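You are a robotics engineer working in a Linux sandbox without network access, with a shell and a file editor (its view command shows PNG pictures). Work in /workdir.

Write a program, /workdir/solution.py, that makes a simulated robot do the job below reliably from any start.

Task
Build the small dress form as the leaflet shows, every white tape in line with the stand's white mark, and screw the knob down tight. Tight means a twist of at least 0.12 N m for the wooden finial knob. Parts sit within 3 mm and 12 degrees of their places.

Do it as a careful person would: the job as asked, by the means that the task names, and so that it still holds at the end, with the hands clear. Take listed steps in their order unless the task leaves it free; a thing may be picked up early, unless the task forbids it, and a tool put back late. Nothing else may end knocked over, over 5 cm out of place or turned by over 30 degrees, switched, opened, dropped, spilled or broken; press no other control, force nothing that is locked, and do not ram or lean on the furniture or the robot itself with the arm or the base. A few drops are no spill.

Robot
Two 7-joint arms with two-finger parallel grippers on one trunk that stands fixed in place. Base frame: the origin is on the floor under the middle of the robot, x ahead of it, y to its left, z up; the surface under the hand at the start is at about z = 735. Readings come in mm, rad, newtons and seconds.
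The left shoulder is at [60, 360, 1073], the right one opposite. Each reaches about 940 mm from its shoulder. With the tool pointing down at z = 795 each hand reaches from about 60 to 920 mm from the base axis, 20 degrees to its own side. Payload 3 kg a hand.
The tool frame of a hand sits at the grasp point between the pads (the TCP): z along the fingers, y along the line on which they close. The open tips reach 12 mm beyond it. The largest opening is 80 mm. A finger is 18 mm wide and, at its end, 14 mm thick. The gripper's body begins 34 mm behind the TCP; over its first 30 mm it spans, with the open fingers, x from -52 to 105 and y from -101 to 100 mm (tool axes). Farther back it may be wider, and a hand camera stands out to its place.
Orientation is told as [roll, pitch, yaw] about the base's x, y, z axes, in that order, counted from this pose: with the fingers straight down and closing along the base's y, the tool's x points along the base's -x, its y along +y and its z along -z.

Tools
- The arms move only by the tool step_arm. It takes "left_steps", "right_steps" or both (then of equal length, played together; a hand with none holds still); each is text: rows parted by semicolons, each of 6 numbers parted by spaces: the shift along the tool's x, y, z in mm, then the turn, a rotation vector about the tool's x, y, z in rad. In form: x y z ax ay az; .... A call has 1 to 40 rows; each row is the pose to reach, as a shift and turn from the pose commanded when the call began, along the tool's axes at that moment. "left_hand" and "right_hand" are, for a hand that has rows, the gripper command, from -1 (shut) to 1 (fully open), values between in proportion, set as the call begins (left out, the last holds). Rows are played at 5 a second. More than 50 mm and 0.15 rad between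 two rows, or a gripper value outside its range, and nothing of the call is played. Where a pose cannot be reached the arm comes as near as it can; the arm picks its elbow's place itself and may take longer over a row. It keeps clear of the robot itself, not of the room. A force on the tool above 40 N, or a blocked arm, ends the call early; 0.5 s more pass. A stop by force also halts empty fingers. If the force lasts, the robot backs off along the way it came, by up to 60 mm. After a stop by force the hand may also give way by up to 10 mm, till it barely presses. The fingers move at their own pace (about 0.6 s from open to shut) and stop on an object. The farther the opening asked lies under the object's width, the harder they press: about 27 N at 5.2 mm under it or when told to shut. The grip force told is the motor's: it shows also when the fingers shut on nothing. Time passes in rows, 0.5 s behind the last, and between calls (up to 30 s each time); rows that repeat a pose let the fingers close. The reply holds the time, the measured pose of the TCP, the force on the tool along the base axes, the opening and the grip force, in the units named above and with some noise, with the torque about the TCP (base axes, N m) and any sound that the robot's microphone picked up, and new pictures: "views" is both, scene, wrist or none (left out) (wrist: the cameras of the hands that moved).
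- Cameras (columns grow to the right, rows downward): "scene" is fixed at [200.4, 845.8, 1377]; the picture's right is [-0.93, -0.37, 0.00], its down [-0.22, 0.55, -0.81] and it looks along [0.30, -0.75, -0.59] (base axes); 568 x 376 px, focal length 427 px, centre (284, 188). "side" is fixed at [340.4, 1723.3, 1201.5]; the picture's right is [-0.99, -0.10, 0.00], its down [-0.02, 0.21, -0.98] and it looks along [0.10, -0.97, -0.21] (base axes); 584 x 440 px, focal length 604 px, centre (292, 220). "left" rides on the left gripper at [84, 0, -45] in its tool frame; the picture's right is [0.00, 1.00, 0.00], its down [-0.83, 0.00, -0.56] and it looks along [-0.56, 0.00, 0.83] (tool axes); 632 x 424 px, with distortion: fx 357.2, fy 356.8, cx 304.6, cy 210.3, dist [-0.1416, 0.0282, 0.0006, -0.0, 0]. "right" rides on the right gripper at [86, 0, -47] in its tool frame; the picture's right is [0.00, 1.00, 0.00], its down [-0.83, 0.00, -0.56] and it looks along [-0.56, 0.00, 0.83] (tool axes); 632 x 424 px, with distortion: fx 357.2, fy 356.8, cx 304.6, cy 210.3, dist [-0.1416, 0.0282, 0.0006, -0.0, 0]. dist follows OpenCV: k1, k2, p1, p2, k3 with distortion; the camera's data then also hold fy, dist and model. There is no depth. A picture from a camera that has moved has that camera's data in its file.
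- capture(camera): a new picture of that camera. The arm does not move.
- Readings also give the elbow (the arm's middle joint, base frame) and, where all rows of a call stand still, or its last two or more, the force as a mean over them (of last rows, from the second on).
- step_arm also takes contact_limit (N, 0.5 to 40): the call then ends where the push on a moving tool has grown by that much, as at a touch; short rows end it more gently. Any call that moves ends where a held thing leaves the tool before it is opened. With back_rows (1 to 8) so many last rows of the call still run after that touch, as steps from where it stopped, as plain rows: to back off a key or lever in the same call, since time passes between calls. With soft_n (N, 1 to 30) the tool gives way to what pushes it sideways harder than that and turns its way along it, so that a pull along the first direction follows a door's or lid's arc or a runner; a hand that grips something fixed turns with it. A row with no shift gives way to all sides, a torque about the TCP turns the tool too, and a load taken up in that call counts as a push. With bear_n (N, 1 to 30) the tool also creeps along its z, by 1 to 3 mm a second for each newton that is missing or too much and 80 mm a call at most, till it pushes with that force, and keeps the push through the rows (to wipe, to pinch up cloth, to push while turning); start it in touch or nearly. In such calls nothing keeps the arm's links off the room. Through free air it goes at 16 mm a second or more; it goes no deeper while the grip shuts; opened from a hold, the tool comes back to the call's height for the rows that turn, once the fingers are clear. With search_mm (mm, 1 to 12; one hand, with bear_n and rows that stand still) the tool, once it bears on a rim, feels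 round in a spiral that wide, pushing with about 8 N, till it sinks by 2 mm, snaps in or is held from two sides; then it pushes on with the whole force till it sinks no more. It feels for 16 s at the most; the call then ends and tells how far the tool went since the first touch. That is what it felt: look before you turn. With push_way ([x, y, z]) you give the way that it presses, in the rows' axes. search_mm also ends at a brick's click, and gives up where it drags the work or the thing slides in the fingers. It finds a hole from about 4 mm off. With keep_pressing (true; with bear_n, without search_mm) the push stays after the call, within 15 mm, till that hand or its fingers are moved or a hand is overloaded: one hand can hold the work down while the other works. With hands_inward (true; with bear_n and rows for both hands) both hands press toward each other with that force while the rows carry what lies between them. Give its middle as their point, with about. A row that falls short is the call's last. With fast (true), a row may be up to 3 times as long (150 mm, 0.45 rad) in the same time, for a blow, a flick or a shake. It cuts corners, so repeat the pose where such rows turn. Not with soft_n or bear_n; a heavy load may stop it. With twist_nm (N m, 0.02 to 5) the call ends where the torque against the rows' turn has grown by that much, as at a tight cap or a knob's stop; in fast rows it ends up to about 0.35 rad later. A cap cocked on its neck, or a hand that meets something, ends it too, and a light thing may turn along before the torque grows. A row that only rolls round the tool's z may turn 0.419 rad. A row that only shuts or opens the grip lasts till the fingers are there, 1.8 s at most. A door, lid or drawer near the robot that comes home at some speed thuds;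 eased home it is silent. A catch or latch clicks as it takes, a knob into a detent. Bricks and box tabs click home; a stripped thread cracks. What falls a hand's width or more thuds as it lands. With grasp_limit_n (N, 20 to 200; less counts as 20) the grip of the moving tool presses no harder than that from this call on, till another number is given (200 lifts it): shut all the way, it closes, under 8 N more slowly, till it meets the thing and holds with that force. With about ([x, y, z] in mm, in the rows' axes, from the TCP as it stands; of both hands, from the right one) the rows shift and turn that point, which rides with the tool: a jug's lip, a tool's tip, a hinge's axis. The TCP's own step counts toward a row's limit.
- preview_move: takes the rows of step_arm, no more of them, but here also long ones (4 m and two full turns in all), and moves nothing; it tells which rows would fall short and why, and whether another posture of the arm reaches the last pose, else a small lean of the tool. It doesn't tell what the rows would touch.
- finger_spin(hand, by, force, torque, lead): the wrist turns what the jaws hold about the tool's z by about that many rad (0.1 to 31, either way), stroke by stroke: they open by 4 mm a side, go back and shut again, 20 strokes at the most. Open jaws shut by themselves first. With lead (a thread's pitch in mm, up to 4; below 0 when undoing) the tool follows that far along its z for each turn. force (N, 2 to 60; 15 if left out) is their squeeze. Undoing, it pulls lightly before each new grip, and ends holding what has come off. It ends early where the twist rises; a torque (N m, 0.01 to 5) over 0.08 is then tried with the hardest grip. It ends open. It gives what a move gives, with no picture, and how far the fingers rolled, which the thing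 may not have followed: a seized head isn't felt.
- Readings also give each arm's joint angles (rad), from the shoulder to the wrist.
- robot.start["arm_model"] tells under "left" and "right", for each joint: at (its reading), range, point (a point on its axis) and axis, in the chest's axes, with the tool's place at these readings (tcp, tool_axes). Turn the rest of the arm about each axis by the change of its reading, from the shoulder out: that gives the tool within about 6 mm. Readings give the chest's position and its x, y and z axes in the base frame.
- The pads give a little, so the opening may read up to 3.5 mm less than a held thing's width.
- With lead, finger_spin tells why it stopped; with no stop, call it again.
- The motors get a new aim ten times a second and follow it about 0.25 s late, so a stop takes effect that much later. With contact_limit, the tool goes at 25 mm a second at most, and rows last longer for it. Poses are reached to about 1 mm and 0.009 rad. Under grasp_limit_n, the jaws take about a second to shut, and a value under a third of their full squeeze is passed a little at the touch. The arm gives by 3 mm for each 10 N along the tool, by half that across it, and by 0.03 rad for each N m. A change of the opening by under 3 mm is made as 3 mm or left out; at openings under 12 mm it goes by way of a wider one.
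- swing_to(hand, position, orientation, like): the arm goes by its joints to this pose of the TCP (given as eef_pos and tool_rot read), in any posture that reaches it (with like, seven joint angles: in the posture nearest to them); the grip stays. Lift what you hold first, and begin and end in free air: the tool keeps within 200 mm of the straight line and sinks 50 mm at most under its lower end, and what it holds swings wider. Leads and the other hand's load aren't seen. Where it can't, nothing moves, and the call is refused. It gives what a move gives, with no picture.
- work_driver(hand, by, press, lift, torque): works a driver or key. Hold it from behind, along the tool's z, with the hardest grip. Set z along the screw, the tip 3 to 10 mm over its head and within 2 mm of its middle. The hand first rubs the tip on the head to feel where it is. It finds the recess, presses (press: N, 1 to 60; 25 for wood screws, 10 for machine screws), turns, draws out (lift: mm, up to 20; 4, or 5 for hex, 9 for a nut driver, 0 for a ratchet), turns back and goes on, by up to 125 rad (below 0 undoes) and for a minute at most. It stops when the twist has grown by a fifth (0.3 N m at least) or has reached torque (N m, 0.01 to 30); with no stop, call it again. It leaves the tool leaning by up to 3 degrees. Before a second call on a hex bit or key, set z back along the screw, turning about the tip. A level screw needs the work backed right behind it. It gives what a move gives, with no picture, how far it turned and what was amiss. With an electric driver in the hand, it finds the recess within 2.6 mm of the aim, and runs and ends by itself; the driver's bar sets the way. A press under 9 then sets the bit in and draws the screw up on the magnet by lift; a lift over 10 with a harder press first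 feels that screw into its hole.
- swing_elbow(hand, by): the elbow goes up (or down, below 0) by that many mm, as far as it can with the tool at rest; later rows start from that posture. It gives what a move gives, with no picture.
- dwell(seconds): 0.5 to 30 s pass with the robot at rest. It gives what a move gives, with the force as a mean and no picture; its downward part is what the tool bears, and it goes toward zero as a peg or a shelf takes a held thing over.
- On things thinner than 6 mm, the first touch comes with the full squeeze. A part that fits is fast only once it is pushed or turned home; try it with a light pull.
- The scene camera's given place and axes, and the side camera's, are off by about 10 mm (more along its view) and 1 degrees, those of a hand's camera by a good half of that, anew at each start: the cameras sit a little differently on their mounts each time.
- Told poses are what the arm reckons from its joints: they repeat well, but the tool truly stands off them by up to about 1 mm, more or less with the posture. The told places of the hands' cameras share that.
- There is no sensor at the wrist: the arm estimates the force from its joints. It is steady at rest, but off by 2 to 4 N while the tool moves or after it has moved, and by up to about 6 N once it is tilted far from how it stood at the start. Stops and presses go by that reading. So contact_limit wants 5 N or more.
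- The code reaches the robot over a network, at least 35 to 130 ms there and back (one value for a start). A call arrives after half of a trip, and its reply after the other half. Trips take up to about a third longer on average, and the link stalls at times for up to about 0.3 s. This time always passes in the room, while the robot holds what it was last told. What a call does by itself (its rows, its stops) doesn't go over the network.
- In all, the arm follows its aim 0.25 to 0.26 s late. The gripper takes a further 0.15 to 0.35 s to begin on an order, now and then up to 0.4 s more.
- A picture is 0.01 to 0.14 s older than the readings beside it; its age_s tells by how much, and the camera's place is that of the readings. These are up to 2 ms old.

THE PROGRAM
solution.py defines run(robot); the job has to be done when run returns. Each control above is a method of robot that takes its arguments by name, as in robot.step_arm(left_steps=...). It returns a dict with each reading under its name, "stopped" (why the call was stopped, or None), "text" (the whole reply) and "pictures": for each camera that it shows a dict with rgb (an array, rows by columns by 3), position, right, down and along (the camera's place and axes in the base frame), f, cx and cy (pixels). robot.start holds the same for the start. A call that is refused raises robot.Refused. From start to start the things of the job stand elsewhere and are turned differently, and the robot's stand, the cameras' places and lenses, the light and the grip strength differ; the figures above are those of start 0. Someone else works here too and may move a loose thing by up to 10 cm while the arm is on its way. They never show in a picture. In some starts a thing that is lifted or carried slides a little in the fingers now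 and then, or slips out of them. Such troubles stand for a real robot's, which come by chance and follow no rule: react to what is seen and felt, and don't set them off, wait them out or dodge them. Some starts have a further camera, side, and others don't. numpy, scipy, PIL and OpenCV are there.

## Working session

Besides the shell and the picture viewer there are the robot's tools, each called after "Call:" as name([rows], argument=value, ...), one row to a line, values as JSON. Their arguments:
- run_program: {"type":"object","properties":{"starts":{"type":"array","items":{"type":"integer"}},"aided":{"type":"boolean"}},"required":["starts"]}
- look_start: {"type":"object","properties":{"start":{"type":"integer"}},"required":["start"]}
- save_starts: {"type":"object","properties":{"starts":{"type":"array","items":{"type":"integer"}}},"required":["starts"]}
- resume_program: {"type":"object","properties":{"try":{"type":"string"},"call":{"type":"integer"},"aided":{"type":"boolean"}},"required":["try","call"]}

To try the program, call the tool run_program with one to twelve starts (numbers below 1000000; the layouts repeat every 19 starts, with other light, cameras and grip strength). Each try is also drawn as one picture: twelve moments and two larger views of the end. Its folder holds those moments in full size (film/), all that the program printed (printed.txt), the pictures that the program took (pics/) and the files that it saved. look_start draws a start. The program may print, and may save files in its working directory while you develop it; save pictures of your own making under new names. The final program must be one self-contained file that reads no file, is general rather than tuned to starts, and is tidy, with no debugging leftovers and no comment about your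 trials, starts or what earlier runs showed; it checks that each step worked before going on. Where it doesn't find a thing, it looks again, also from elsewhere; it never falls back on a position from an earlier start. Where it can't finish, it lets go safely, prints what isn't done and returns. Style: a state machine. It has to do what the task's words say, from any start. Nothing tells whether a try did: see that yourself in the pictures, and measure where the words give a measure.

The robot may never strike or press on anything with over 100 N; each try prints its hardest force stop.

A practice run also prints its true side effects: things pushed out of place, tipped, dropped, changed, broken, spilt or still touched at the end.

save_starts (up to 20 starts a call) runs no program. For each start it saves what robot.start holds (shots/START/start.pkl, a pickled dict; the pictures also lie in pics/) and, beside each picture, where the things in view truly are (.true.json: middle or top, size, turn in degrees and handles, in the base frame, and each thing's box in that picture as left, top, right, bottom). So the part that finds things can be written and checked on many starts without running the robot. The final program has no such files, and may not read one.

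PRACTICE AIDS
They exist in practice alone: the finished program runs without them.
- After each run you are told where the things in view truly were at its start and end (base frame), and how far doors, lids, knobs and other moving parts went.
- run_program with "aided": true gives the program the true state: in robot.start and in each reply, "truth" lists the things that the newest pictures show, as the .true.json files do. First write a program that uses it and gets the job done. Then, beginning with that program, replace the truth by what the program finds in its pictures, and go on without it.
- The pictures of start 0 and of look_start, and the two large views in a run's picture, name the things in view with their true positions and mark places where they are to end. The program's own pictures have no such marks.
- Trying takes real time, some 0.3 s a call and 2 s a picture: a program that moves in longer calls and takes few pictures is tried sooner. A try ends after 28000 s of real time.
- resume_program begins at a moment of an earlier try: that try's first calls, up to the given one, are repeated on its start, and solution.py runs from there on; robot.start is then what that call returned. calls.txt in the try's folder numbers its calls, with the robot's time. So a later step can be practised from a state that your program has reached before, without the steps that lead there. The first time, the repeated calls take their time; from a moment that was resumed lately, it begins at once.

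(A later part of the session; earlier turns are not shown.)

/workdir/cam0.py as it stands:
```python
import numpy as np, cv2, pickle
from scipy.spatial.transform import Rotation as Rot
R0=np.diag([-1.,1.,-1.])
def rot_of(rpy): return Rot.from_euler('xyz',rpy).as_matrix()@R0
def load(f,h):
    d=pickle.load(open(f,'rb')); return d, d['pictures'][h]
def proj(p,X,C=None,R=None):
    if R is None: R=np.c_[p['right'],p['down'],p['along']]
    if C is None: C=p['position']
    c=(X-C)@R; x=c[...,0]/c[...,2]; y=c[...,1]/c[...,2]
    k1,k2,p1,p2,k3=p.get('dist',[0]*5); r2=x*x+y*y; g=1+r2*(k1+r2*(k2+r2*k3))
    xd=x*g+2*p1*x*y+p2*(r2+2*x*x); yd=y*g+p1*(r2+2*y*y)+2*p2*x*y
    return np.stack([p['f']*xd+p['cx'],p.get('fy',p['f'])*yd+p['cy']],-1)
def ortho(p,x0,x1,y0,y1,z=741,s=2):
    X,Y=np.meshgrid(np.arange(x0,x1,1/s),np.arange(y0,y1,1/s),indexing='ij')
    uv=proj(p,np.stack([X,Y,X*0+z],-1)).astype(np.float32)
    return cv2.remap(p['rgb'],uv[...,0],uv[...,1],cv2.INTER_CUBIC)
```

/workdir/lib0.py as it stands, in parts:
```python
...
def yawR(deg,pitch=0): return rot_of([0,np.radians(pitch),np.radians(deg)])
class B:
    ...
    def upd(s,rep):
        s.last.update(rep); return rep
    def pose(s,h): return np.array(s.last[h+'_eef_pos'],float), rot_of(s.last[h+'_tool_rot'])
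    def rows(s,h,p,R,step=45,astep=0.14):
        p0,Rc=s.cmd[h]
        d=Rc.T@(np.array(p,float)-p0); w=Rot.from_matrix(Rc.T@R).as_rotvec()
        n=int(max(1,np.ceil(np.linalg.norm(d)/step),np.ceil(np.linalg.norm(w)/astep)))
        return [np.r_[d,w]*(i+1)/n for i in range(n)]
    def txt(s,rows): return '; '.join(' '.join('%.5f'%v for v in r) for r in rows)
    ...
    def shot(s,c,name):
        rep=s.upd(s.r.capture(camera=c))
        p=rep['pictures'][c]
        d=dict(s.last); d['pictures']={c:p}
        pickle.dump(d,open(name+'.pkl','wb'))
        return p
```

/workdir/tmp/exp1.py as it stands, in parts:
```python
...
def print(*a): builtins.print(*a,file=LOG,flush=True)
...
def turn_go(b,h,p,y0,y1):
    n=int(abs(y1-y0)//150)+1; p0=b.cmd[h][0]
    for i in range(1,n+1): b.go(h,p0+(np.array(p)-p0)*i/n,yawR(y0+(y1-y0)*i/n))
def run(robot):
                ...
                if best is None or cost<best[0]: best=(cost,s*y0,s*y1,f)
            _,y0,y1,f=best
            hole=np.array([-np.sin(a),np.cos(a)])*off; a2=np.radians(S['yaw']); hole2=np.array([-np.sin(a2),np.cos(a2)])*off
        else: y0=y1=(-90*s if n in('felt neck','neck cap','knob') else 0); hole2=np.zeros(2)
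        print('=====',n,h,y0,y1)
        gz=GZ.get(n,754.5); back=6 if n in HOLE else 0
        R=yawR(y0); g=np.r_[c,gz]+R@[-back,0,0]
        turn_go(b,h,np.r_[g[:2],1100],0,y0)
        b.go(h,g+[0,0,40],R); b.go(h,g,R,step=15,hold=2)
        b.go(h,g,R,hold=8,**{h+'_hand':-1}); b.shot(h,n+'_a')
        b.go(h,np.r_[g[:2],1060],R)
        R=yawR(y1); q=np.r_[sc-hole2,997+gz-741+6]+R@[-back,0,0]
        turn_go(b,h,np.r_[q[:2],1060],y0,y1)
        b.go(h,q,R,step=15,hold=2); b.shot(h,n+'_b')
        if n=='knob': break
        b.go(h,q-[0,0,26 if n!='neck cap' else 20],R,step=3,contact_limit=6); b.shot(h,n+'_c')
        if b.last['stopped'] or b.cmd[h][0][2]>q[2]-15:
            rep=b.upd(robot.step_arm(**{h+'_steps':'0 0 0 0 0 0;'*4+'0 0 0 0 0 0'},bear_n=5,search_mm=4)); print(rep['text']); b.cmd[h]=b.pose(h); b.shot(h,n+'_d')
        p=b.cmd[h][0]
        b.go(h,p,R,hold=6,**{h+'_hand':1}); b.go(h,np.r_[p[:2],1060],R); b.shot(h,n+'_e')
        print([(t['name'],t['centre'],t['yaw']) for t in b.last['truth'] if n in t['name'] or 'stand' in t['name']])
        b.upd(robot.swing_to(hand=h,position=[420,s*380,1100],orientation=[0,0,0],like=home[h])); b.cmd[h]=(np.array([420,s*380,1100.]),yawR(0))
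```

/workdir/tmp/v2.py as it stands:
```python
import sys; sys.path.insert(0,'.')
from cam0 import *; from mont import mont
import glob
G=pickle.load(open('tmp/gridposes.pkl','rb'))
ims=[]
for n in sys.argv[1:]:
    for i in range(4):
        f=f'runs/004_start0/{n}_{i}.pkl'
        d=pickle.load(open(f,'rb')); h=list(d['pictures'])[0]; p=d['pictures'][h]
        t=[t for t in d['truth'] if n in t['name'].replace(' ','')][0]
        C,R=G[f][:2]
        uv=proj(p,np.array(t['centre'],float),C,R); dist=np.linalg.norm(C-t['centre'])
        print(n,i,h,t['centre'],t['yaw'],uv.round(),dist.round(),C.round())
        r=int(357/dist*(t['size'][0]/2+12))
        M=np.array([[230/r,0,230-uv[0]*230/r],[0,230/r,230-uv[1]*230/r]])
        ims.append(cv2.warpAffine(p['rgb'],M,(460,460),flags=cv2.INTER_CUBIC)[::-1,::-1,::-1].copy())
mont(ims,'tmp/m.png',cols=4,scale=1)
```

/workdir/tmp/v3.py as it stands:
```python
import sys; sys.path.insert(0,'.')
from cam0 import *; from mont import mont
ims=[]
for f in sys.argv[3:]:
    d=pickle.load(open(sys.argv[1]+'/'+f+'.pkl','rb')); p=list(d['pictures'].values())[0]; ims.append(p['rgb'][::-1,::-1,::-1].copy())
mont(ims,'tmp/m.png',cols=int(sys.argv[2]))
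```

Call:
resume_program(try="008_start0", call=193, aided=true)

```text
start 0: the program ran to its end; ended at 516 s after 63 calls; force stops 0; side effects: df finial is still touched; picture: runs/009_start0/film.png
truly, at the start (base frame, mm): iron dress form stand middle [506.0, 8.0, 869.0], turned 112.0 degrees; turned column middle [304.0, 66.0, 761.0], turned 7.0 degrees; purple felt slice middle [539.0, -356.0, 751.0], turned 49.0 degrees; blue felt slice middle [514.0, 455.0, 751.0], turned 132.0 degrees; teal felt slice middle [352.0, -81.0, 751.0], turned -143.0 degrees; green felt slice middle [566.0, 321.0, 751.0], turned 99.0 degrees; yellow felt slice middle [349.0, -325.0, 751.0], turned 66.0 degrees; orange felt slice middle [487.0, 231.0, 751.0], turned 9.0 degrees; red felt slice middle [361.0, 323.0, 751.0], turned -137.0 degrees; pink felt slice middle [626.0, -179.0, 752.0], turned -137.0 degrees; cream felt neck middle [504.0, 118.0, 749.0], turned -4.0 degrees; brass neck cap middle [487.0, 162.0, 746.0], turned -101.0 degrees; wooden finial knob middle [449.0, -110.0, 756.0], turned -5.0 degrees; dress form project board middle [482.0, 45.0, 738.0], turned -89.0 degrees; dress form leaflet middle [870.0, 186.0, 868.0], turned -105.0 degrees
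truly, at the end (base frame, mm): iron dress form stand middle [506.0, 7.0, 869.0], turned 111.0 degrees; turned column middle [506.0, 8.0, 779.0], turned 8.0 degrees; purple felt slice middle [504.0, 7.0, 809.0], turned 111.0 degrees; blue felt slice middle [505.0, 7.0, 829.0], turned 111.0 degrees; teal felt slice middle [505.0, 7.0, 849.0], turned 111.0 degrees; green felt slice middle [506.0, 8.0, 869.0], turned 111.0 degrees; yellow felt slice middle [509.0, 8.0, 889.0], turned 111.0 degrees; orange felt slice middle [510.0, 9.0, 909.0], turned 111.0 degrees; red felt slice middle [510.0, 9.0, 929.0], turned 111.0 degrees; pink felt slice middle [507.0, 8.0, 950.0], turned 111.0 degrees; cream felt neck middle [506.0, 8.0, 969.0], turned -1.0 degrees; brass neck cap middle [506.0, 7.0, 982.0], turned -102.0 degrees; wooden finial knob middle [506.0, 7.0, 1003.0], turned 83.0 degrees; dress form project board middle [482.0, 45.0, 738.0], turned -89.0 degrees; dress form leaflet middle [870.0, 186.0, 868.0], turned -105.0 degrees
go right [ 505.8    7.5 1009.4] err [ 0.1 -0.1 -0.4] [-0.0013 -0.0015  0.0017] F [-1.0, -1.2, 0.4] T [-0.06, -0.05, 0.0] w 41.0 stop None t 469.3 q [0.36, 0.161, 0.34, 2.04, -0.068, 0.949, -0.108] []
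go right [ 505.8    7.5 1009.4] err [0.  0.1 0. ] [-0.0028 -0.0007  0.0033] F [-3.4, -0.7, 1.4] T [-0.12, -0.18, 0.01] w 41.0 stop None t 472.6 q [0.232, 0.171, 0.475, 2.039, -0.098, 0.953, -1.834] []
go right [ 505.8    7.5 1009.4] err [-0.1 -0.1  0. ] [-0.0028 -0.0007  0.0033] F [-3.4, -1.3, 1.4] T [-0.14, -0.19, 0.01] w 25.8 stop None t 475.0 q [0.234, 0.171, 0.475, 2.039, -0.099, 0.955, -1.833] []
4 3.9 0.06 26.6   
8 7.7 0.05 27.0 [112.0, -160.0]  
12 11.9 0.03 27.3   
16 15.9 0.0 26.8 [112.0, -168.0]  
20 19.7 -0.04 27.0   
24 23.9 0.01 27.0 [112.0, -176.0]  
28 27.8 0.02 26.6   
32 31.7 0.11 26.9 [112.0, 176.0]  
36 35.7 0.04 26.6   
40 39.7 0.07 26.5 [112.0, 168.0]  
44 43.8 0.08 27.5   
48 47.8 0.04 26.7 [112.0, 160.0]  
52 51.6 0.02 26.6   
56 55.7 0.12 26.9 [112.0, 152.0]  
60 59.9 0.09 26.6   
64 63.7 0.15 27.7 [112.0, 144.0]  
68 67.8 0.03 27.2   
72 71.7 0.02 26.8 [112.0, 136.0]  
76 75.8 0.21 27.1   
80 79.6 0.17 27.0 [112.0, 129.0]  
84 83.7 -0.06 27.3   
88 87.7 0.06 26.7 [112.0, 121.0]  
92 91.7 -0.03 27.0   
96 95.6 0.05 26.4 [112.0, 114.0]  
100 99.7 0.09 27.0   
104 103.6 0.17 27.2 [111.0, 108.0]  
108 107.6 0.1 26.7   
112 111.8 0.13 26.8 [111.0, 101.0]  
116 115.6 -0.02 26.9   
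120 119.5 0.02 26.3 [111.0, 94.0]  
124 123.5 0.07 26.7   
128 127.8 0.04 27.0 [111.0, 87.0]  
132 131.7 -0.05 26.8   
136 135.7 0.05 27.1 [111.0, 84.0]  
140 139.8 0.0 27.1   
144 143.5 0.1 27.5 [111.0, 83.0]  
148 147.4 0.24 26.8   
152 151.5 0.28 27.1 [111.0, 83.0]  
156 155.7 -0.03 26.3   
160 159.8 -0.02 27.1 [111.0, 83.0]
```

```bash
cd /workdir; cat > tmp/exp2.py <<'E'

def run(robot):
    b=B(robot); h='right'
    p,R=b.cmd[h]
    def yaw(): return np.degrees(b.last['right_tool_rot'][2])
    def to(y):
        y0=yaw()%360 if yaw()<-70 else yaw()
        b.cmd[h]=b.pose(h)
        for k in (0.5,1):
            t=yawR(y0+(y-y0)*k); b.upd(robot.step_arm(right_steps=b.txt(b.rows(h,p,t)))); b.cmd[h]=(p,t)
    def roll(t,deg=40):
        y=yaw(); n=int(deg/4)
        rep=b.upd(robot.step_arm(right_steps=';'.join('0 0 0 0 0 %.4f'%np.radians(4*i) for i in range(1,n+1)),twist_nm=t))
        return round((y-yaw())%360,1),(rep['stopped'] or '')[:60],rep.get('heard','')
    to(200)
    for t in (0.05,0.08,0.12,0.16,0.2): print('free',t,roll(t))
    to(220)
    b.upd(robot.step_arm(right_steps='0 0 0 0 0 0;'*6+'0 0 0 0 0 0',right_hand=-1))
    for t in (0.08,0.08,0.12,0.12,0.16,0.16,0.2,0.2,0.25,0.25,0.3,0.3,0.35,0.4,0.5):
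        r=roll(t,28); b.upd(robot.capture(camera='right')); print(t,r,[t['yaw'] for t in b.last['truth'] if 'knob' in t['name'] or 'stand' in t['name']])
E
cat lib0.py tmp/exp2.py > solution.py
```

```text
(no output)
```

Call:
resume_program(try="008_start0", call=193, aided=true)

```text
start 0: the program ran to its end; ended at 517 s after 40 calls; force stops 0; side effects: df finial is still touched; picture: runs/010_start0/film.png
truly, at the start (base frame, mm): iron dress form stand middle [506.0, 8.0, 869.0], turned 112.0 degrees; turned column middle [304.0, 66.0, 761.0], turned 7.0 degrees; purple felt slice middle [539.0, -356.0, 751.0], turned 49.0 degrees; blue felt slice middle [514.0, 455.0, 751.0], turned 132.0 degrees; teal felt slice middle [352.0, -81.0, 751.0], turned -143.0 degrees; green felt slice middle [566.0, 321.0, 751.0], turned 99.0 degrees; yellow felt slice middle [349.0, -325.0, 751.0], turned 66.0 degrees; orange felt slice middle [487.0, 231.0, 751.0], turned 9.0 degrees; red felt slice middle [361.0, 323.0, 751.0], turned -137.0 degrees; pink felt slice middle [626.0, -179.0, 752.0], turned -137.0 degrees; cream felt neck middle [504.0, 118.0, 749.0], turned -4.0 degrees; brass neck cap middle [487.0, 162.0, 746.0], turned -101.0 degrees; wooden finial knob middle [449.0, -110.0, 756.0], turned -5.0 degrees; dress form project board middle [482.0, 45.0, 738.0], turned -89.0 degrees; dress form leaflet middle [870.0, 186.0, 868.0], turned -105.0 degrees
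truly, at the end (base frame, mm): iron dress form stand middle [506.0, 8.0, 869.0], turned 111.0 degrees; turned column middle [506.0, 8.0, 779.0], turned 8.0 degrees; purple felt slice middle [504.0, 7.0, 809.0], turned 111.0 degrees; blue felt slice middle [505.0, 7.0, 829.0], turned 111.0 degrees; teal felt slice middle [505.0, 7.0, 849.0], turned 111.0 degrees; green felt slice middle [506.0, 8.0, 869.0], turned 111.0 degrees; yellow felt slice middle [509.0, 9.0, 889.0], turned 111.0 degrees; orange felt slice middle [511.0, 9.0, 909.0], turned 111.0 degrees; red felt slice middle [510.0, 9.0, 929.0], turned 111.0 degrees; pink felt slice middle [507.0, 8.0, 950.0], turned 111.0 degrees; cream felt neck middle [506.0, 8.0, 969.0], turned -1.0 degrees; brass neck cap middle [506.0, 7.0, 982.0], turned -102.0 degrees; wooden finial knob middle [506.0, 8.0, 1003.0], turned 61.0 degrees; dress form project board middle [482.0, 45.0, 738.0], turned -89.0 degrees; dress form leaflet middle [870.0, 186.0, 868.0], turned -105.0 degrees
free 0.05 (np.float64(2.7), 'stopped in row 3 (right hand): the torque grew by the amount', '')
free 0.08 (np.float64(12.1), 'stopped in row 4 (right hand): the torque grew by the amount', '')
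free 0.12 (np.float64(29.1), 'stopped in row 8 (right hand): the torque grew by the amount', '')
free 0.16 (np.float64(39.9), '', '')
free 0.2 (np.float64(39.9), '', '')
0.08 (np.float64(23.6), 'stopped in row 7 (right hand): the torque grew by the amount', '') [112.0, -176.0]
0.08 (np.float64(0.2), 'stopped in row 2 (right hand): the torque grew by the amount', '') [112.0, -176.0]
0.12 (np.float64(0.4), 'stopped in row 2 (right hand): the torque grew by the amount', '') [112.0, -177.0]
0.12 (np.float64(7.9), 'stopped in row 3 (right hand): the torque grew by the amount', '') [112.0, 176.0]
0.16 (np.float64(27.8), '', '') [112.0, 148.0]
0.16 (np.float64(17.1), 'stopped in row 5 (right hand): the torque grew by the amount', '') [112.0, 131.0]
0.2 (np.float64(1.2), 'stopped in row 2 (right hand): the torque grew by the amount', '') [112.0, 128.0]
0.2 (np.float64(5.8), 'stopped in row 3 (right hand): the torque grew by the amount', '') [112.0, 123.0]
0.25 (np.float64(27.8), '', '') [112.0, 95.0]
0.25 (np.float64(6.7), 'stopped in row 4 (right hand): the torque grew by the amount', '') [112.0, 93.0]
0.3 (np.float64(2.0), 'stopped in row 2 (right hand): the torque grew by the amount', '') [112.0, 93.0]
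0.3 (np.float64(25.4), 'stopped in row 7 (right hand): the torque grew by the amount', '') [111.0, 90.0]
0.35 (np.float64(9.6), 'stopped in row 3 (right hand): the torque grew by the amount', '') [111.0, 82.0]
0.4 (np.float64(27.5), '', '') [111.0, 61.0]
0.5 (np.float64(28.0), '', '') [111.0, 61.0]
```

```bash
cd /workdir; cat > tmp/exp2.py <<'E'

def run(robot):
    b=B(robot); h='right'
    p,R=b.cmd[h]; y0=np.degrees(b.last['right_tool_rot'][2]); out={}
    def go(y,**kw):
        t=yawR(y); rep=b.upd(robot.step_arm(right_steps=b.txt(b.rows(h,p,t)),**kw)); b.cmd[h]=(p,t); return rep
    go(y0+100); go(y0+200); Y=y0+250
    for name in ('free','free2','grip'):
        go(Y-100); go(Y+5); go(Y); rec=[]
        if name=='grip': b.upd(robot.step_arm(right_steps='0 0 0 0 0 0;'*6+'0 0 0 0 0 0',right_hand=-1))
        for a in range(0,200,3):
            rep=go(Y-a); ts=[rep['right_wrist_torque'][2]]
            for k in range(2 if name!='grip' else 4): rep=b.upd(robot.dwell(seconds=0.5)); ts.append(rep['right_wrist_torque'][2])
            kn=np.nan
            if name=='grip' and a%6==0: b.upd(robot.capture(camera='right')); kn=[t['yaw'] for t in b.last['truth'] if 'knob' in t['name']][0]
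            rec.append((a,(np.degrees(rep['right_tool_rot'][2])-(Y-a)+180)%360-180,kn,rep['right_width'],rep.get('heard',''),ts))
        out[name]=rec
    pickle.dump(out,open('tq.pkl','wb'))
E
cat lib0.py tmp/exp2.py > solution.py
```

```text
(no output)
```

Call:
resume_program(try="008_start0", call=193, aided=true)

```text
start 0: the program ran to its end; ended at 1229 s after 783 calls; force stops 0; side effects: df finial is still touched; picture: runs/011_start0/film.png
truly, at the start (base frame, mm): iron dress form stand middle [506.0, 8.0, 869.0], turned 112.0 degrees; turned column middle [304.0, 66.0, 761.0], turned 7.0 degrees; purple felt slice middle [539.0, -356.0, 751.0], turned 49.0 degrees; blue felt slice middle [514.0, 455.0, 751.0], turned 132.0 degrees; teal felt slice middle [352.0, -81.0, 751.0], turned -143.0 degrees; green felt slice middle [566.0, 321.0, 751.0], turned 99.0 degrees; yellow felt slice middle [349.0, -325.0, 751.0], turned 66.0 degrees; orange felt slice middle [487.0, 231.0, 751.0], turned 9.0 degrees; red felt slice middle [361.0, 323.0, 751.0], turned -137.0 degrees; pink felt slice middle [626.0, -179.0, 752.0], turned -137.0 degrees; cream felt neck middle [504.0, 118.0, 749.0], turned -4.0 degrees; brass neck cap middle [487.0, 162.0, 746.0], turned -101.0 degrees; wooden finial knob middle [449.0, -110.0, 756.0], turned -5.0 degrees; dress form project board middle [482.0, 45.0, 738.0], turned -89.0 degrees; dress form leaflet middle [870.0, 186.0, 868.0], turned -105.0 degrees
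truly, at the end (base frame, mm): iron dress form stand middle [503.0, 7.0, 869.0], turned 105.0 degrees; turned column middle [503.0, 7.0, 779.0], turned 1.0 degrees; purple felt slice middle [501.0, 6.0, 809.0], turned 104.0 degrees; blue felt slice middle [502.0, 6.0, 829.0], turned 105.0 degrees; teal felt slice middle [502.0, 7.0, 849.0], turned 104.0 degrees; green felt slice middle [503.0, 7.0, 869.0], turned 104.0 degrees; yellow felt slice middle [506.0, 8.0, 889.0], turned 104.0 degrees; orange felt slice middle [508.0, 8.0, 909.0], turned 105.0 degrees; red felt slice middle [508.0, 8.0, 929.0], turned 104.0 degrees; pink felt slice middle [505.0, 7.0, 950.0], turned 104.0 degrees; cream felt neck middle [503.0, 7.0, 969.0], turned -8.0 degrees; brass neck cap middle [503.0, 7.0, 982.0], turned -109.0 degrees; wooden finial knob middle [503.0, 7.0, 1003.0], turned 83.0 degrees; dress form project board middle [482.0, 45.0, 738.0], turned -89.0 degrees; dress form leaflet middle [870.0, 186.0, 868.0], turned -105.0 degrees
```

```bash
cd /workdir; python - <<'E'
import pickle,numpy as np
o=pickle.load(open('runs/011_start0/tq.pkl','rb'))
for a,b,c in zip(o['free'],o['free2'],o['grip']):
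    if a[0]%6==0: print(a[0],'free %.2f %.2f | lag %.2f %.2f %.2f'%(np.mean(a[5]),np.mean(b[5]),a[1],b[1],c[1]),'knob',c[2],c[3],c[4],c[5],'net %.2f'%(np.mean(c[5])-np.mean(a[5]+b[5])))
print(np.std([np.std(r[5],ddof=1) for r in o['free']]),np.mean([np.std(r[5],ddof=1) for r in o['free']]))
E
```

```text
0 free 0.11 0.06 | lag -0.01 0.16 0.16 knob -152.0 25.8  [0.0, 0.0, -0.01, 0.0, -0.01] net -0.09
6 free 0.05 0.04 | lag -0.02 0.15 -0.02 knob -158.0 25.8  [0.07, 0.07, 0.05, 0.04, 0.05] net 0.01
12 free 0.04 0.13 | lag 0.07 0.19 0.07 knob -164.0 25.8  [0.01, -0.07, -0.07, -0.07, -0.06] net -0.14
18 free 0.05 0.13 | lag 0.17 0.17 0.06 knob -169.0 25.8  [-0.03, -0.09, -0.08, -0.08, -0.09] net -0.16
24 free -0.05 0.14 | lag 0.26 -0.03 0.26 knob -175.0 25.8  [0.05, 0.03, 0.03, 0.04, 0.03] net -0.01
30 free -0.10 0.12 | lag 0.02 0.02 0.19 knob 180.0 25.8  [-0.01, -0.02, -0.02, -0.02, -0.03] net -0.03
36 free -0.06 0.08 | lag 0.29 0.29 0.29 knob 174.0 25.8  [0.05, 0.04, 0.03, 0.02, 0.04] net 0.03
42 free -0.01 0.11 | lag 0.10 0.16 0.16 knob 169.0 25.8  [0.06, 0.02, 0.03, -0.01, -0.02] net -0.03
48 free -0.07 -0.10 | lag 0.20 0.08 0.20 knob 163.0 25.8  [0.09, 0.09, 0.08, 0.09, 0.06] net 0.17
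54 free 0.01 -0.05 | lag 0.18 0.41 0.30 knob 157.0 25.8  [0.07, 0.07, 0.05, 0.04, 0.08] net 0.08
60 free 0.05 0.12 | lag -0.01 0.39 0.28 knob 151.0 25.8  [-0.1, -0.12, -0.11, -0.11, -0.15] net -0.20
66 free 0.06 -0.02 | lag 0.26 0.26 0.38 knob 146.0 25.8  [0.02, -0.01, 0.01, -0.02, -0.02] net -0.02
72 free 0.07 0.14 | lag 0.36 0.36 0.30 knob 140.0 25.8  [-0.03, -0.02, 0.0, -0.04, -0.04] net -0.13
78 free 0.00 0.05 | lag 0.06 0.40 0.17 knob 134.0 25.8  [0.2, 0.14, 0.17, 0.14, 0.13] net 0.13
84 free -0.04 0.01 | lag 0.16 0.27 0.27 knob 129.0 25.8  [0.12, 0.07, 0.06, 0.06, 0.06] net 0.09
90 free -0.01 0.05 | lag -0.03 0.20 0.37 knob 125.0 25.8  [0.3, 0.18, 0.12, 0.11, 0.11] net 0.14
96 free 0.02 0.02 | lag 0.07 0.07 0.24 knob 120.0 25.8  [0.2, 0.12, 0.08, 0.06, 0.08] net 0.09
102 free 0.14 0.25 | lag 0.17 0.40 0.05 knob 115.0 25.8  [0.08, 0.06, 0.01, 0.0, -0.01] net -0.17
108 free -0.07 0.08 | lag 0.09 0.04 0.21 knob 110.0 25.8  [0.01, -0.04, -0.02, -0.04, -0.02] net -0.03
114 free 0.19 -0.01 | lag 0.19 0.36 0.19 knob 108.0 25.8  [0.28, 0.14, 0.09, 0.11, 0.11] net 0.05
120 free 0.18 -0.15 | lag 0.06 0.18 0.18 knob 105.0 25.8  [0.15, 0.09, 0.08, 0.09, 0.04] net 0.08
126 free 0.08 0.02 | lag 0.16 0.10 0.10 knob 105.0 25.8  [0.16, 0.11, 0.07, 0.04, -0.05] net 0.02
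132 free 0.15 0.04 | lag 0.32 0.37 0.37 knob 103.0 25.8  [0.14, 0.0, 0.07, 0.01, -0.01] net -0.05
138 free 0.18 0.06 | lag -0.04 0.47 0.30 knob 99.0 25.8  [0.08, 0.07, -0.04, -0.06, -0.03] net -0.12
144 free 0.08 0.13 | lag 0.28 0.40 0.28 knob 97.0 26.2  [0.15, 0.06, 0.09, 0.05, 0.07] net -0.02
150 free 0.04 0.07 | lag 0.10 0.38 0.04 knob 97.0 26.2  [0.08, 0.05, -0.03, -0.01, -0.03] net -0.04
156 free 0.13 0.07 | lag 0.19 0.02 0.14 knob 97.0 25.8  [0.01, -0.11, -0.11, -0.07, -0.04] net -0.16
162 free 0.11 0.09 | lag 0.18 0.29 0.18 knob 95.0 25.8  [0.09, 0.18, 0.01, -0.04, 0.11] net -0.03
168 free 0.07 0.00 | lag 0.39 -0.01 0.39 knob 92.0 25.8  [0.08, 0.05, 0.03, 0.06, -0.02] net 0.00
174 free 0.00 0.09 | lag 0.26 0.09 0.09 knob 87.0 25.8  [-0.03, -0.06, -0.12, -0.14, -0.12] net -0.14
180 free 0.08 0.01 | lag 0.36 0.36 0.19 knob 87.0 25.8  [0.18, 0.14, 0.1, 0.14, 0.06] net 0.08
186 free 0.06 0.07 | lag 0.34 0.40 0.29 knob 85.0 25.8  [0.08, 0.04, -0.01, 0.0, 0.02] net -0.04
192 free -0.06 -0.08 | lag 0.27 0.27 0.38 knob 85.0 25.8  [0.07, 0.0, 0.02, -0.04, -0.04] net 0.07
198 free 0.09 -0.04 | lag 0.20 0.20 0.31 knob 83.0 25.8  [0.14, -0.06, -0.04, 0.06, -0.02] net -0.01
0.005539977325423467 0.003946809844698852
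```

```bash
cd /workdir; python - <<'E'
s=open('tmp/exp1.py').read()
s=s.replace("GZ={","W={'column':34,'purple':55,'blue':55,'teal':50,'green':43,'yellow':49,'orange':54,'red':54,'pink':47,'felt neck':26,'neck cap':32,'knob':27}\nOFF={'column':(0,3,0,0),'purple':(0,1.5,0,0),'blue':(0,-2.2,0,0),'teal':(3.5,0,0,0),'green':(0,0,10,0),'yellow':(0,0,0,6),'orange':(0,3,0,0),'red':(0,0,-18,0),'pink':(0,0,0,0),'felt neck':(4,0,0,0),'neck cap':(1.5,0,0,0),'knob':(1.5,0,0,0)}\nGZ={")
a=s.index("        b.go(h,g+[0,0,40],R)"); z=s.index("        p=b.cmd[h][0]\n        b.go(h,p,R,hold=6")
s=s[:a]+'''        b.go(h,g+[0,0,40],R,**{h+'_hand':(W[n]+12)/40-1}); b.go(h,g,R,step=4,hold=2,contact_limit=8)
        b.go(h,g,R,hold=8,grasp_limit_n=20,**{h+'_hand':(W[n]-6)/40-1}); print('GRIP',W[n],b.last[h+'_width'],b.last[h+'_gripper_force'],b.last[h+'_wrist_force'],b.last['stopped']); b.shot(h,n+'_a')
        b.go(h,np.r_[g[:2],1060],R)
        R=yawR(y1); q=np.r_[sc-hole2,997+gz-741+5]+R@[-back,0,0]
        turn_go(b,h,np.r_[q[:2],1060],y0,y1)
        for k in (1,0.5,0):
            o=np.array(OFF[n])*k; D=Rot.from_rotvec(R@np.radians([0,o[3],o[2]])).as_matrix(); piv=np.r_[sc,1000]
            q2=piv+D@(q-piv)+R@[o[0],o[1],0]
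            b.go(h,q2,D@R,step=15,hold=2); b.shot(h,n+'_b%d'%(2*k))
            b.go(h,q2-[0,0,{'neck cap':16,'knob':12}.get(n,27)],D@R,step=2,contact_limit=5); b.shot(h,n+'_c%d'%(2*k))
            z=b.last[h+'_eef_pos'][2]
            print('THREAD',o,'depth',round(q2[2]-5-z,1),bool(b.last['stopped']),b.last[h+'_width'],b.last[h+'_wrist_force'],[(t['centre'],t['yaw'],t['tilt']) for t in b.last['truth'] if n in t['name'] or 'stand' in t['name']])
            if q2[2]-5-z>(6 if n!='knob' else 2.5): break
            b.go(h,b.cmd[h][0]+[0,0,10],D@R)
        R=D@R
'''+s[z:]
s=s.replace("print([(t['name']","print('END',[(t['name']")
open('tmp/exp3.py','w').write(s)
E
cat lib0.py tmp/exp3.py > solution.py
```

```text
(no output)
```

Call:
run_program(starts=[0], aided=true)

```text
start 0: the program ran to its end; ended at 338 s after 198 calls; force stops 0; side effects: none; picture: runs/012_start0/film.png
truly, at the start (base frame, mm): iron dress form stand middle [506.0, 8.0, 869.0], turned 112.0 degrees; turned column middle [304.0, 66.0, 761.0], turned 7.0 degrees; purple felt slice middle [539.0, -356.0, 751.0], turned 49.0 degrees; blue felt slice middle [514.0, 455.0, 751.0], turned 132.0 degrees; teal felt slice middle [352.0, -81.0, 751.0], turned -143.0 degrees; green felt slice middle [566.0, 321.0, 751.0], turned 99.0 degrees; yellow felt slice middle [349.0, -325.0, 751.0], turned 66.0 degrees; orange felt slice middle [487.0, 231.0, 751.0], turned 9.0 degrees; red felt slice middle [361.0, 323.0, 751.0], turned -137.0 degrees; pink felt slice middle [626.0, -179.0, 752.0], turned -137.0 degrees; cream felt neck middle [504.0, 118.0, 749.0], turned -4.0 degrees; brass neck cap middle [487.0, 162.0, 746.0], turned -101.0 degrees; wooden finial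 knob middle [449.0, -110.0, 756.0], turned -5.0 degrees; dress form project board middle [482.0, 45.0, 738.0], turned -89.0 degrees; dress form leaflet middle [870.0, 186.0, 868.0], turned -105.0 degrees
truly, at the end (base frame, mm): iron dress form stand middle [506.0, 8.0, 869.0], turned 111.0 degrees; turned column middle [507.0, 8.0, 779.0], turned 32.0 degrees; purple felt slice middle [505.0, 8.0, 809.0], turned 111.0 degrees; blue felt slice middle [514.0, 454.0, 751.0], turned 133.0 degrees; teal felt slice middle [506.0, 8.0, 829.0], turned 111.0 degrees; green felt slice middle [507.0, 9.0, 849.0], turned 111.0 degrees; yellow felt slice middle [510.0, 10.0, 869.0], turned 111.0 degrees; orange felt slice middle [485.0, 231.0, 751.0], turned 9.0 degrees; red felt slice middle [363.0, 319.0, 751.0], turned -136.0 degrees; pink felt slice middle [624.0, -177.0, 752.0], turned -137.0 degrees; cream felt neck middle [506.0, 8.0, 887.0], turned -8.0 degrees; brass neck cap middle [506.0, 8.0, 982.0], turned -99.0 degrees; wooden finial knob middle [506.0, 8.0, 1008.0], turned -10.0 degrees
```

```bash
cd /workdir; grep "=====\|GRIP\|THREAD" runs/012_start0/log.txt | cut -c1-200; python tmp/v3.py runs/012_start0 3 purple_a blue_a blue_b2 yellow_c2 orange_a red_a pink_a "felt neck_b2" column_b2
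```

```text
===== column left 0 0
GRIP 34 33.4 16.2 [2.2, 1.6, 2.8] None
THREAD [0 3 0 0] depth 22.0 False 33.4 [0.7, -0.6, 2.3] [([506.0, 8.0, 869.0], 112.0, 0), ([506.0, 10.0, 996.0], 7.0, 0)]
===== purple right 49.0 112.0
GRIP 55 49.4 5.0 [-3.1, -2.1, 0.7] None
THREAD [0.  1.5 0.  0. ] depth 21.9 False 49.4 [-2.5, 0.5, -0.6] [([506.0, 8.0, 869.0], 112.0, 0), ([503.0, 8.0, 985.0], 112.0, 0)]
===== blue left -48.0 -68.0
GRIP 55 43.7 12.9 [0.3, 1.8, 1.5] stopped in row 4 (left hand): the held thing left the tool; the commanded pose is now the measured one
THREAD [ 0.  -2.2  0.   0. ] depth 21.9 False 48.6 [1.8, 0.9, 2.9] [([506.0, 8.0, 869.0], 112.0, 0), ([514.0, 454.0, 751.0], 133.0, 0)]
===== teal right 217.0 112.0
GRIP 50 38.4 11.2 [-2.5, -1.6, 1.4] stopped in row 3 (right hand): the held thing left the tool; the commanded pose is now the measured one
THREAD [3.5 0.  0.  0. ] depth 21.4 False 44.1 [-4.3, -0.5, 0.6] [([506.0, 7.0, 869.0], 112.0, 0), ([507.0, 4.0, 985.0], 111.0, 2)]
===== green left -81.0 -68.0
GRIP 43 33.1 15.2 [-0.2, -0.1, 2.0] stopped in row 4 (left hand): the held thing left the tool; the commanded pose is now the measured one
THREAD [ 0  0 10  0] depth 22.0 False 38.0 [2.2, 0.0, 2.9] [([506.0, 8.0, 869.0], 112.0, 0), ([506.0, 6.0, 985.0], 102.0, 0)]
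===== yellow right 66.0 112.0
GRIP 49 42.9 1.6 [-2.0, -0.5, 0.2] stopped in row 4 (right hand): the held thing left the tool; the commanded pose is now the measured one
THREAD [0 0 0 6] depth 17.3 False 43.7 [-4.1, -1.3, 0.4] [([506.0, 8.0, 869.0], 112.0, 0), ([510.0, 10.0, 989.0], 112.0, 23)]
===== orange left -171.0 -68.0
GRIP 54 49.0 2.2 [0.9, 0.1, 2.1] stopped in row 4 (left hand): the held thing left the tool; the commanded pose is now the measured one
THREAD [0 3 0 0] depth 22.2 False 48.3 [1.8, -1.6, 3.5] [([506.0, 8.0, 869.0], 111.0, 0), ([485.0, 231.0, 751.0], 9.0, 0)]
===== red left 43.0 -68.0
GRIP 54 48.6 1.5 [-0.1, -0.4, 1.6] stopped in row 3 (left hand): the held thing left the tool; the commanded pose is now the measured one
THREAD [  0   0 -18   0] depth 22.8 False 48.3 [-0.5, 0.7, 2.4] [([506.0, 8.0, 869.0], 111.0, 0), ([363.0, 319.0, 751.0], -136.0, 0)]
===== pink right 223.0 112.0
GRIP 47 35.7 11.5 [-1.8, -1.8, 0.4] stopped in row 3 (right hand): the held thing left the tool; the commanded pose is now the measured one
THREAD [0 0 0 0] depth 21.9 False 41.0 [-0.8, -0.6, 1.0] [([506.0, 8.0, 869.0], 111.0, 0), ([624.0, -177.0, 752.0], -137.0, 0)]
===== felt neck left -90 -90
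GRIP 26 21.7 7.9 [0.0, 1.0, 2.4] None
THREAD [4 0 0 0] depth 19.4 False 21.7 [0.2, -1.9, 3.0] [([506.0, 8.0, 869.0], 111.0, 0), ([507.0, 12.0, 985.0], -5.0, 0)]
===== neck cap left -90 -90
GRIP 32 31.2 15.7 [1.3, 0.1, 2.9] None
THREAD [1.5 0.  0.  0. ] depth 11.0 False 31.2 [-0.3, -0.9, 2.2] [([506.0, 8.0, 869.0], 111.0, 0), ([506.0, 9.0, 991.0], -101.0, 0)]
===== knob right 90 90
GRIP 27 26.2 15.8 [-2.5, -1.5, -0.3] None
THREAD [1.5 0.  0.  0. ] depth -0.3 False 26.2 [-1.2, -1.3, 1.0] [([506.0, 8.0, 869.0], 111.0, 0), ([504.0, 6.0, 1013.0], -6.0, 0)]
THREAD [0.75 0.   0.   0.  ] depth 1.2 False 26.2 [-0.9, -0.2, -0.8] [([506.0, 8.0, 869.0], 111.0, 0), ([506.0, 7.0, 1012.0], -9.0, 1)]
THREAD [0. 0. 0. 0.] depth 0.9 False 26.2 [-2.3, -1.5, -0.4] [([506.0, 8.0, 869.0], 111.0, 0), ([506.0, 7.0, 1012.0], -9.0, 1)]
```

View /workdir/tmp/m.png

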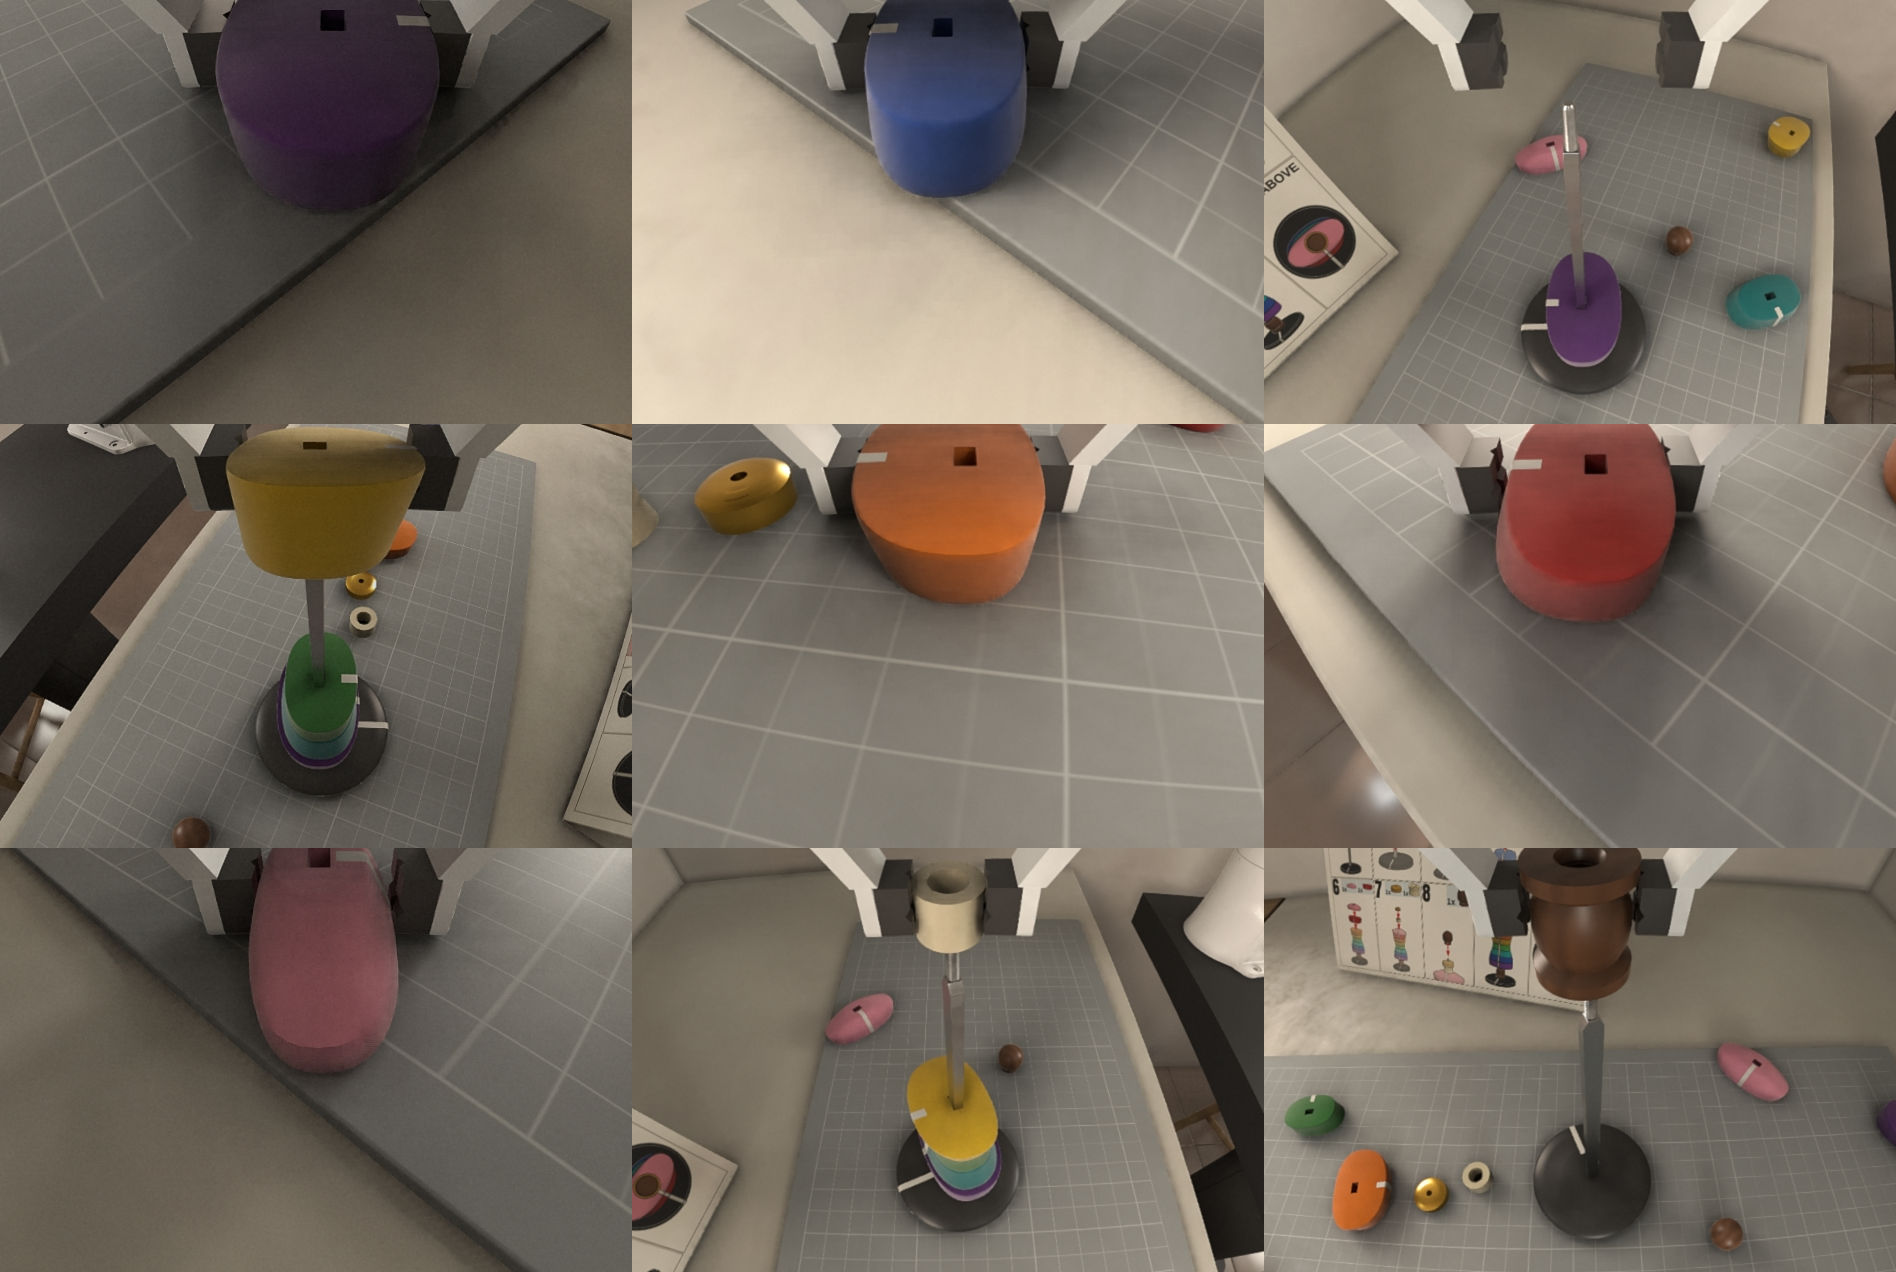

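```bash
cd /workdir; sed -i 's/for i in range(4):/for i in (0,1):/' tmp/v2.py; python tmp/v2.py column feltneck neckcap knob >/dev/null; cp tmp/m.png tmp/m1.png; python - <<'E'
import sys; sys.path.insert(0,'.')
from cam0 import *; from mont import mont
ims=[]
for f,c in (('runs/012_start0/blue_b2',(304,320)),('runs/012_start0/felt neck_b2',(310,320)),('runs/012_start0/column_b2',(316,335)),('runs/006_start0/knob_b',(305,335))):
    d=pickle.load(open(f+'.pkl','rb')); p=list(d['pictures'].values())[0]
    r=92; M=np.array([[230/r,0,230-c[0]*230/r],[0,230/r,230-c[1]*230/r]])
    ims.append(cv2.warpAffine(p['rgb'],M,(460,460),flags=cv2.INTER_CUBIC)[::-1,::-1,::-1].copy())
cv2.imwrite('tmp/m.png',np.vstack([cv2.imread('tmp/m1.png'),np.hstack(ims)]))
E
```

```text
(no output)
```

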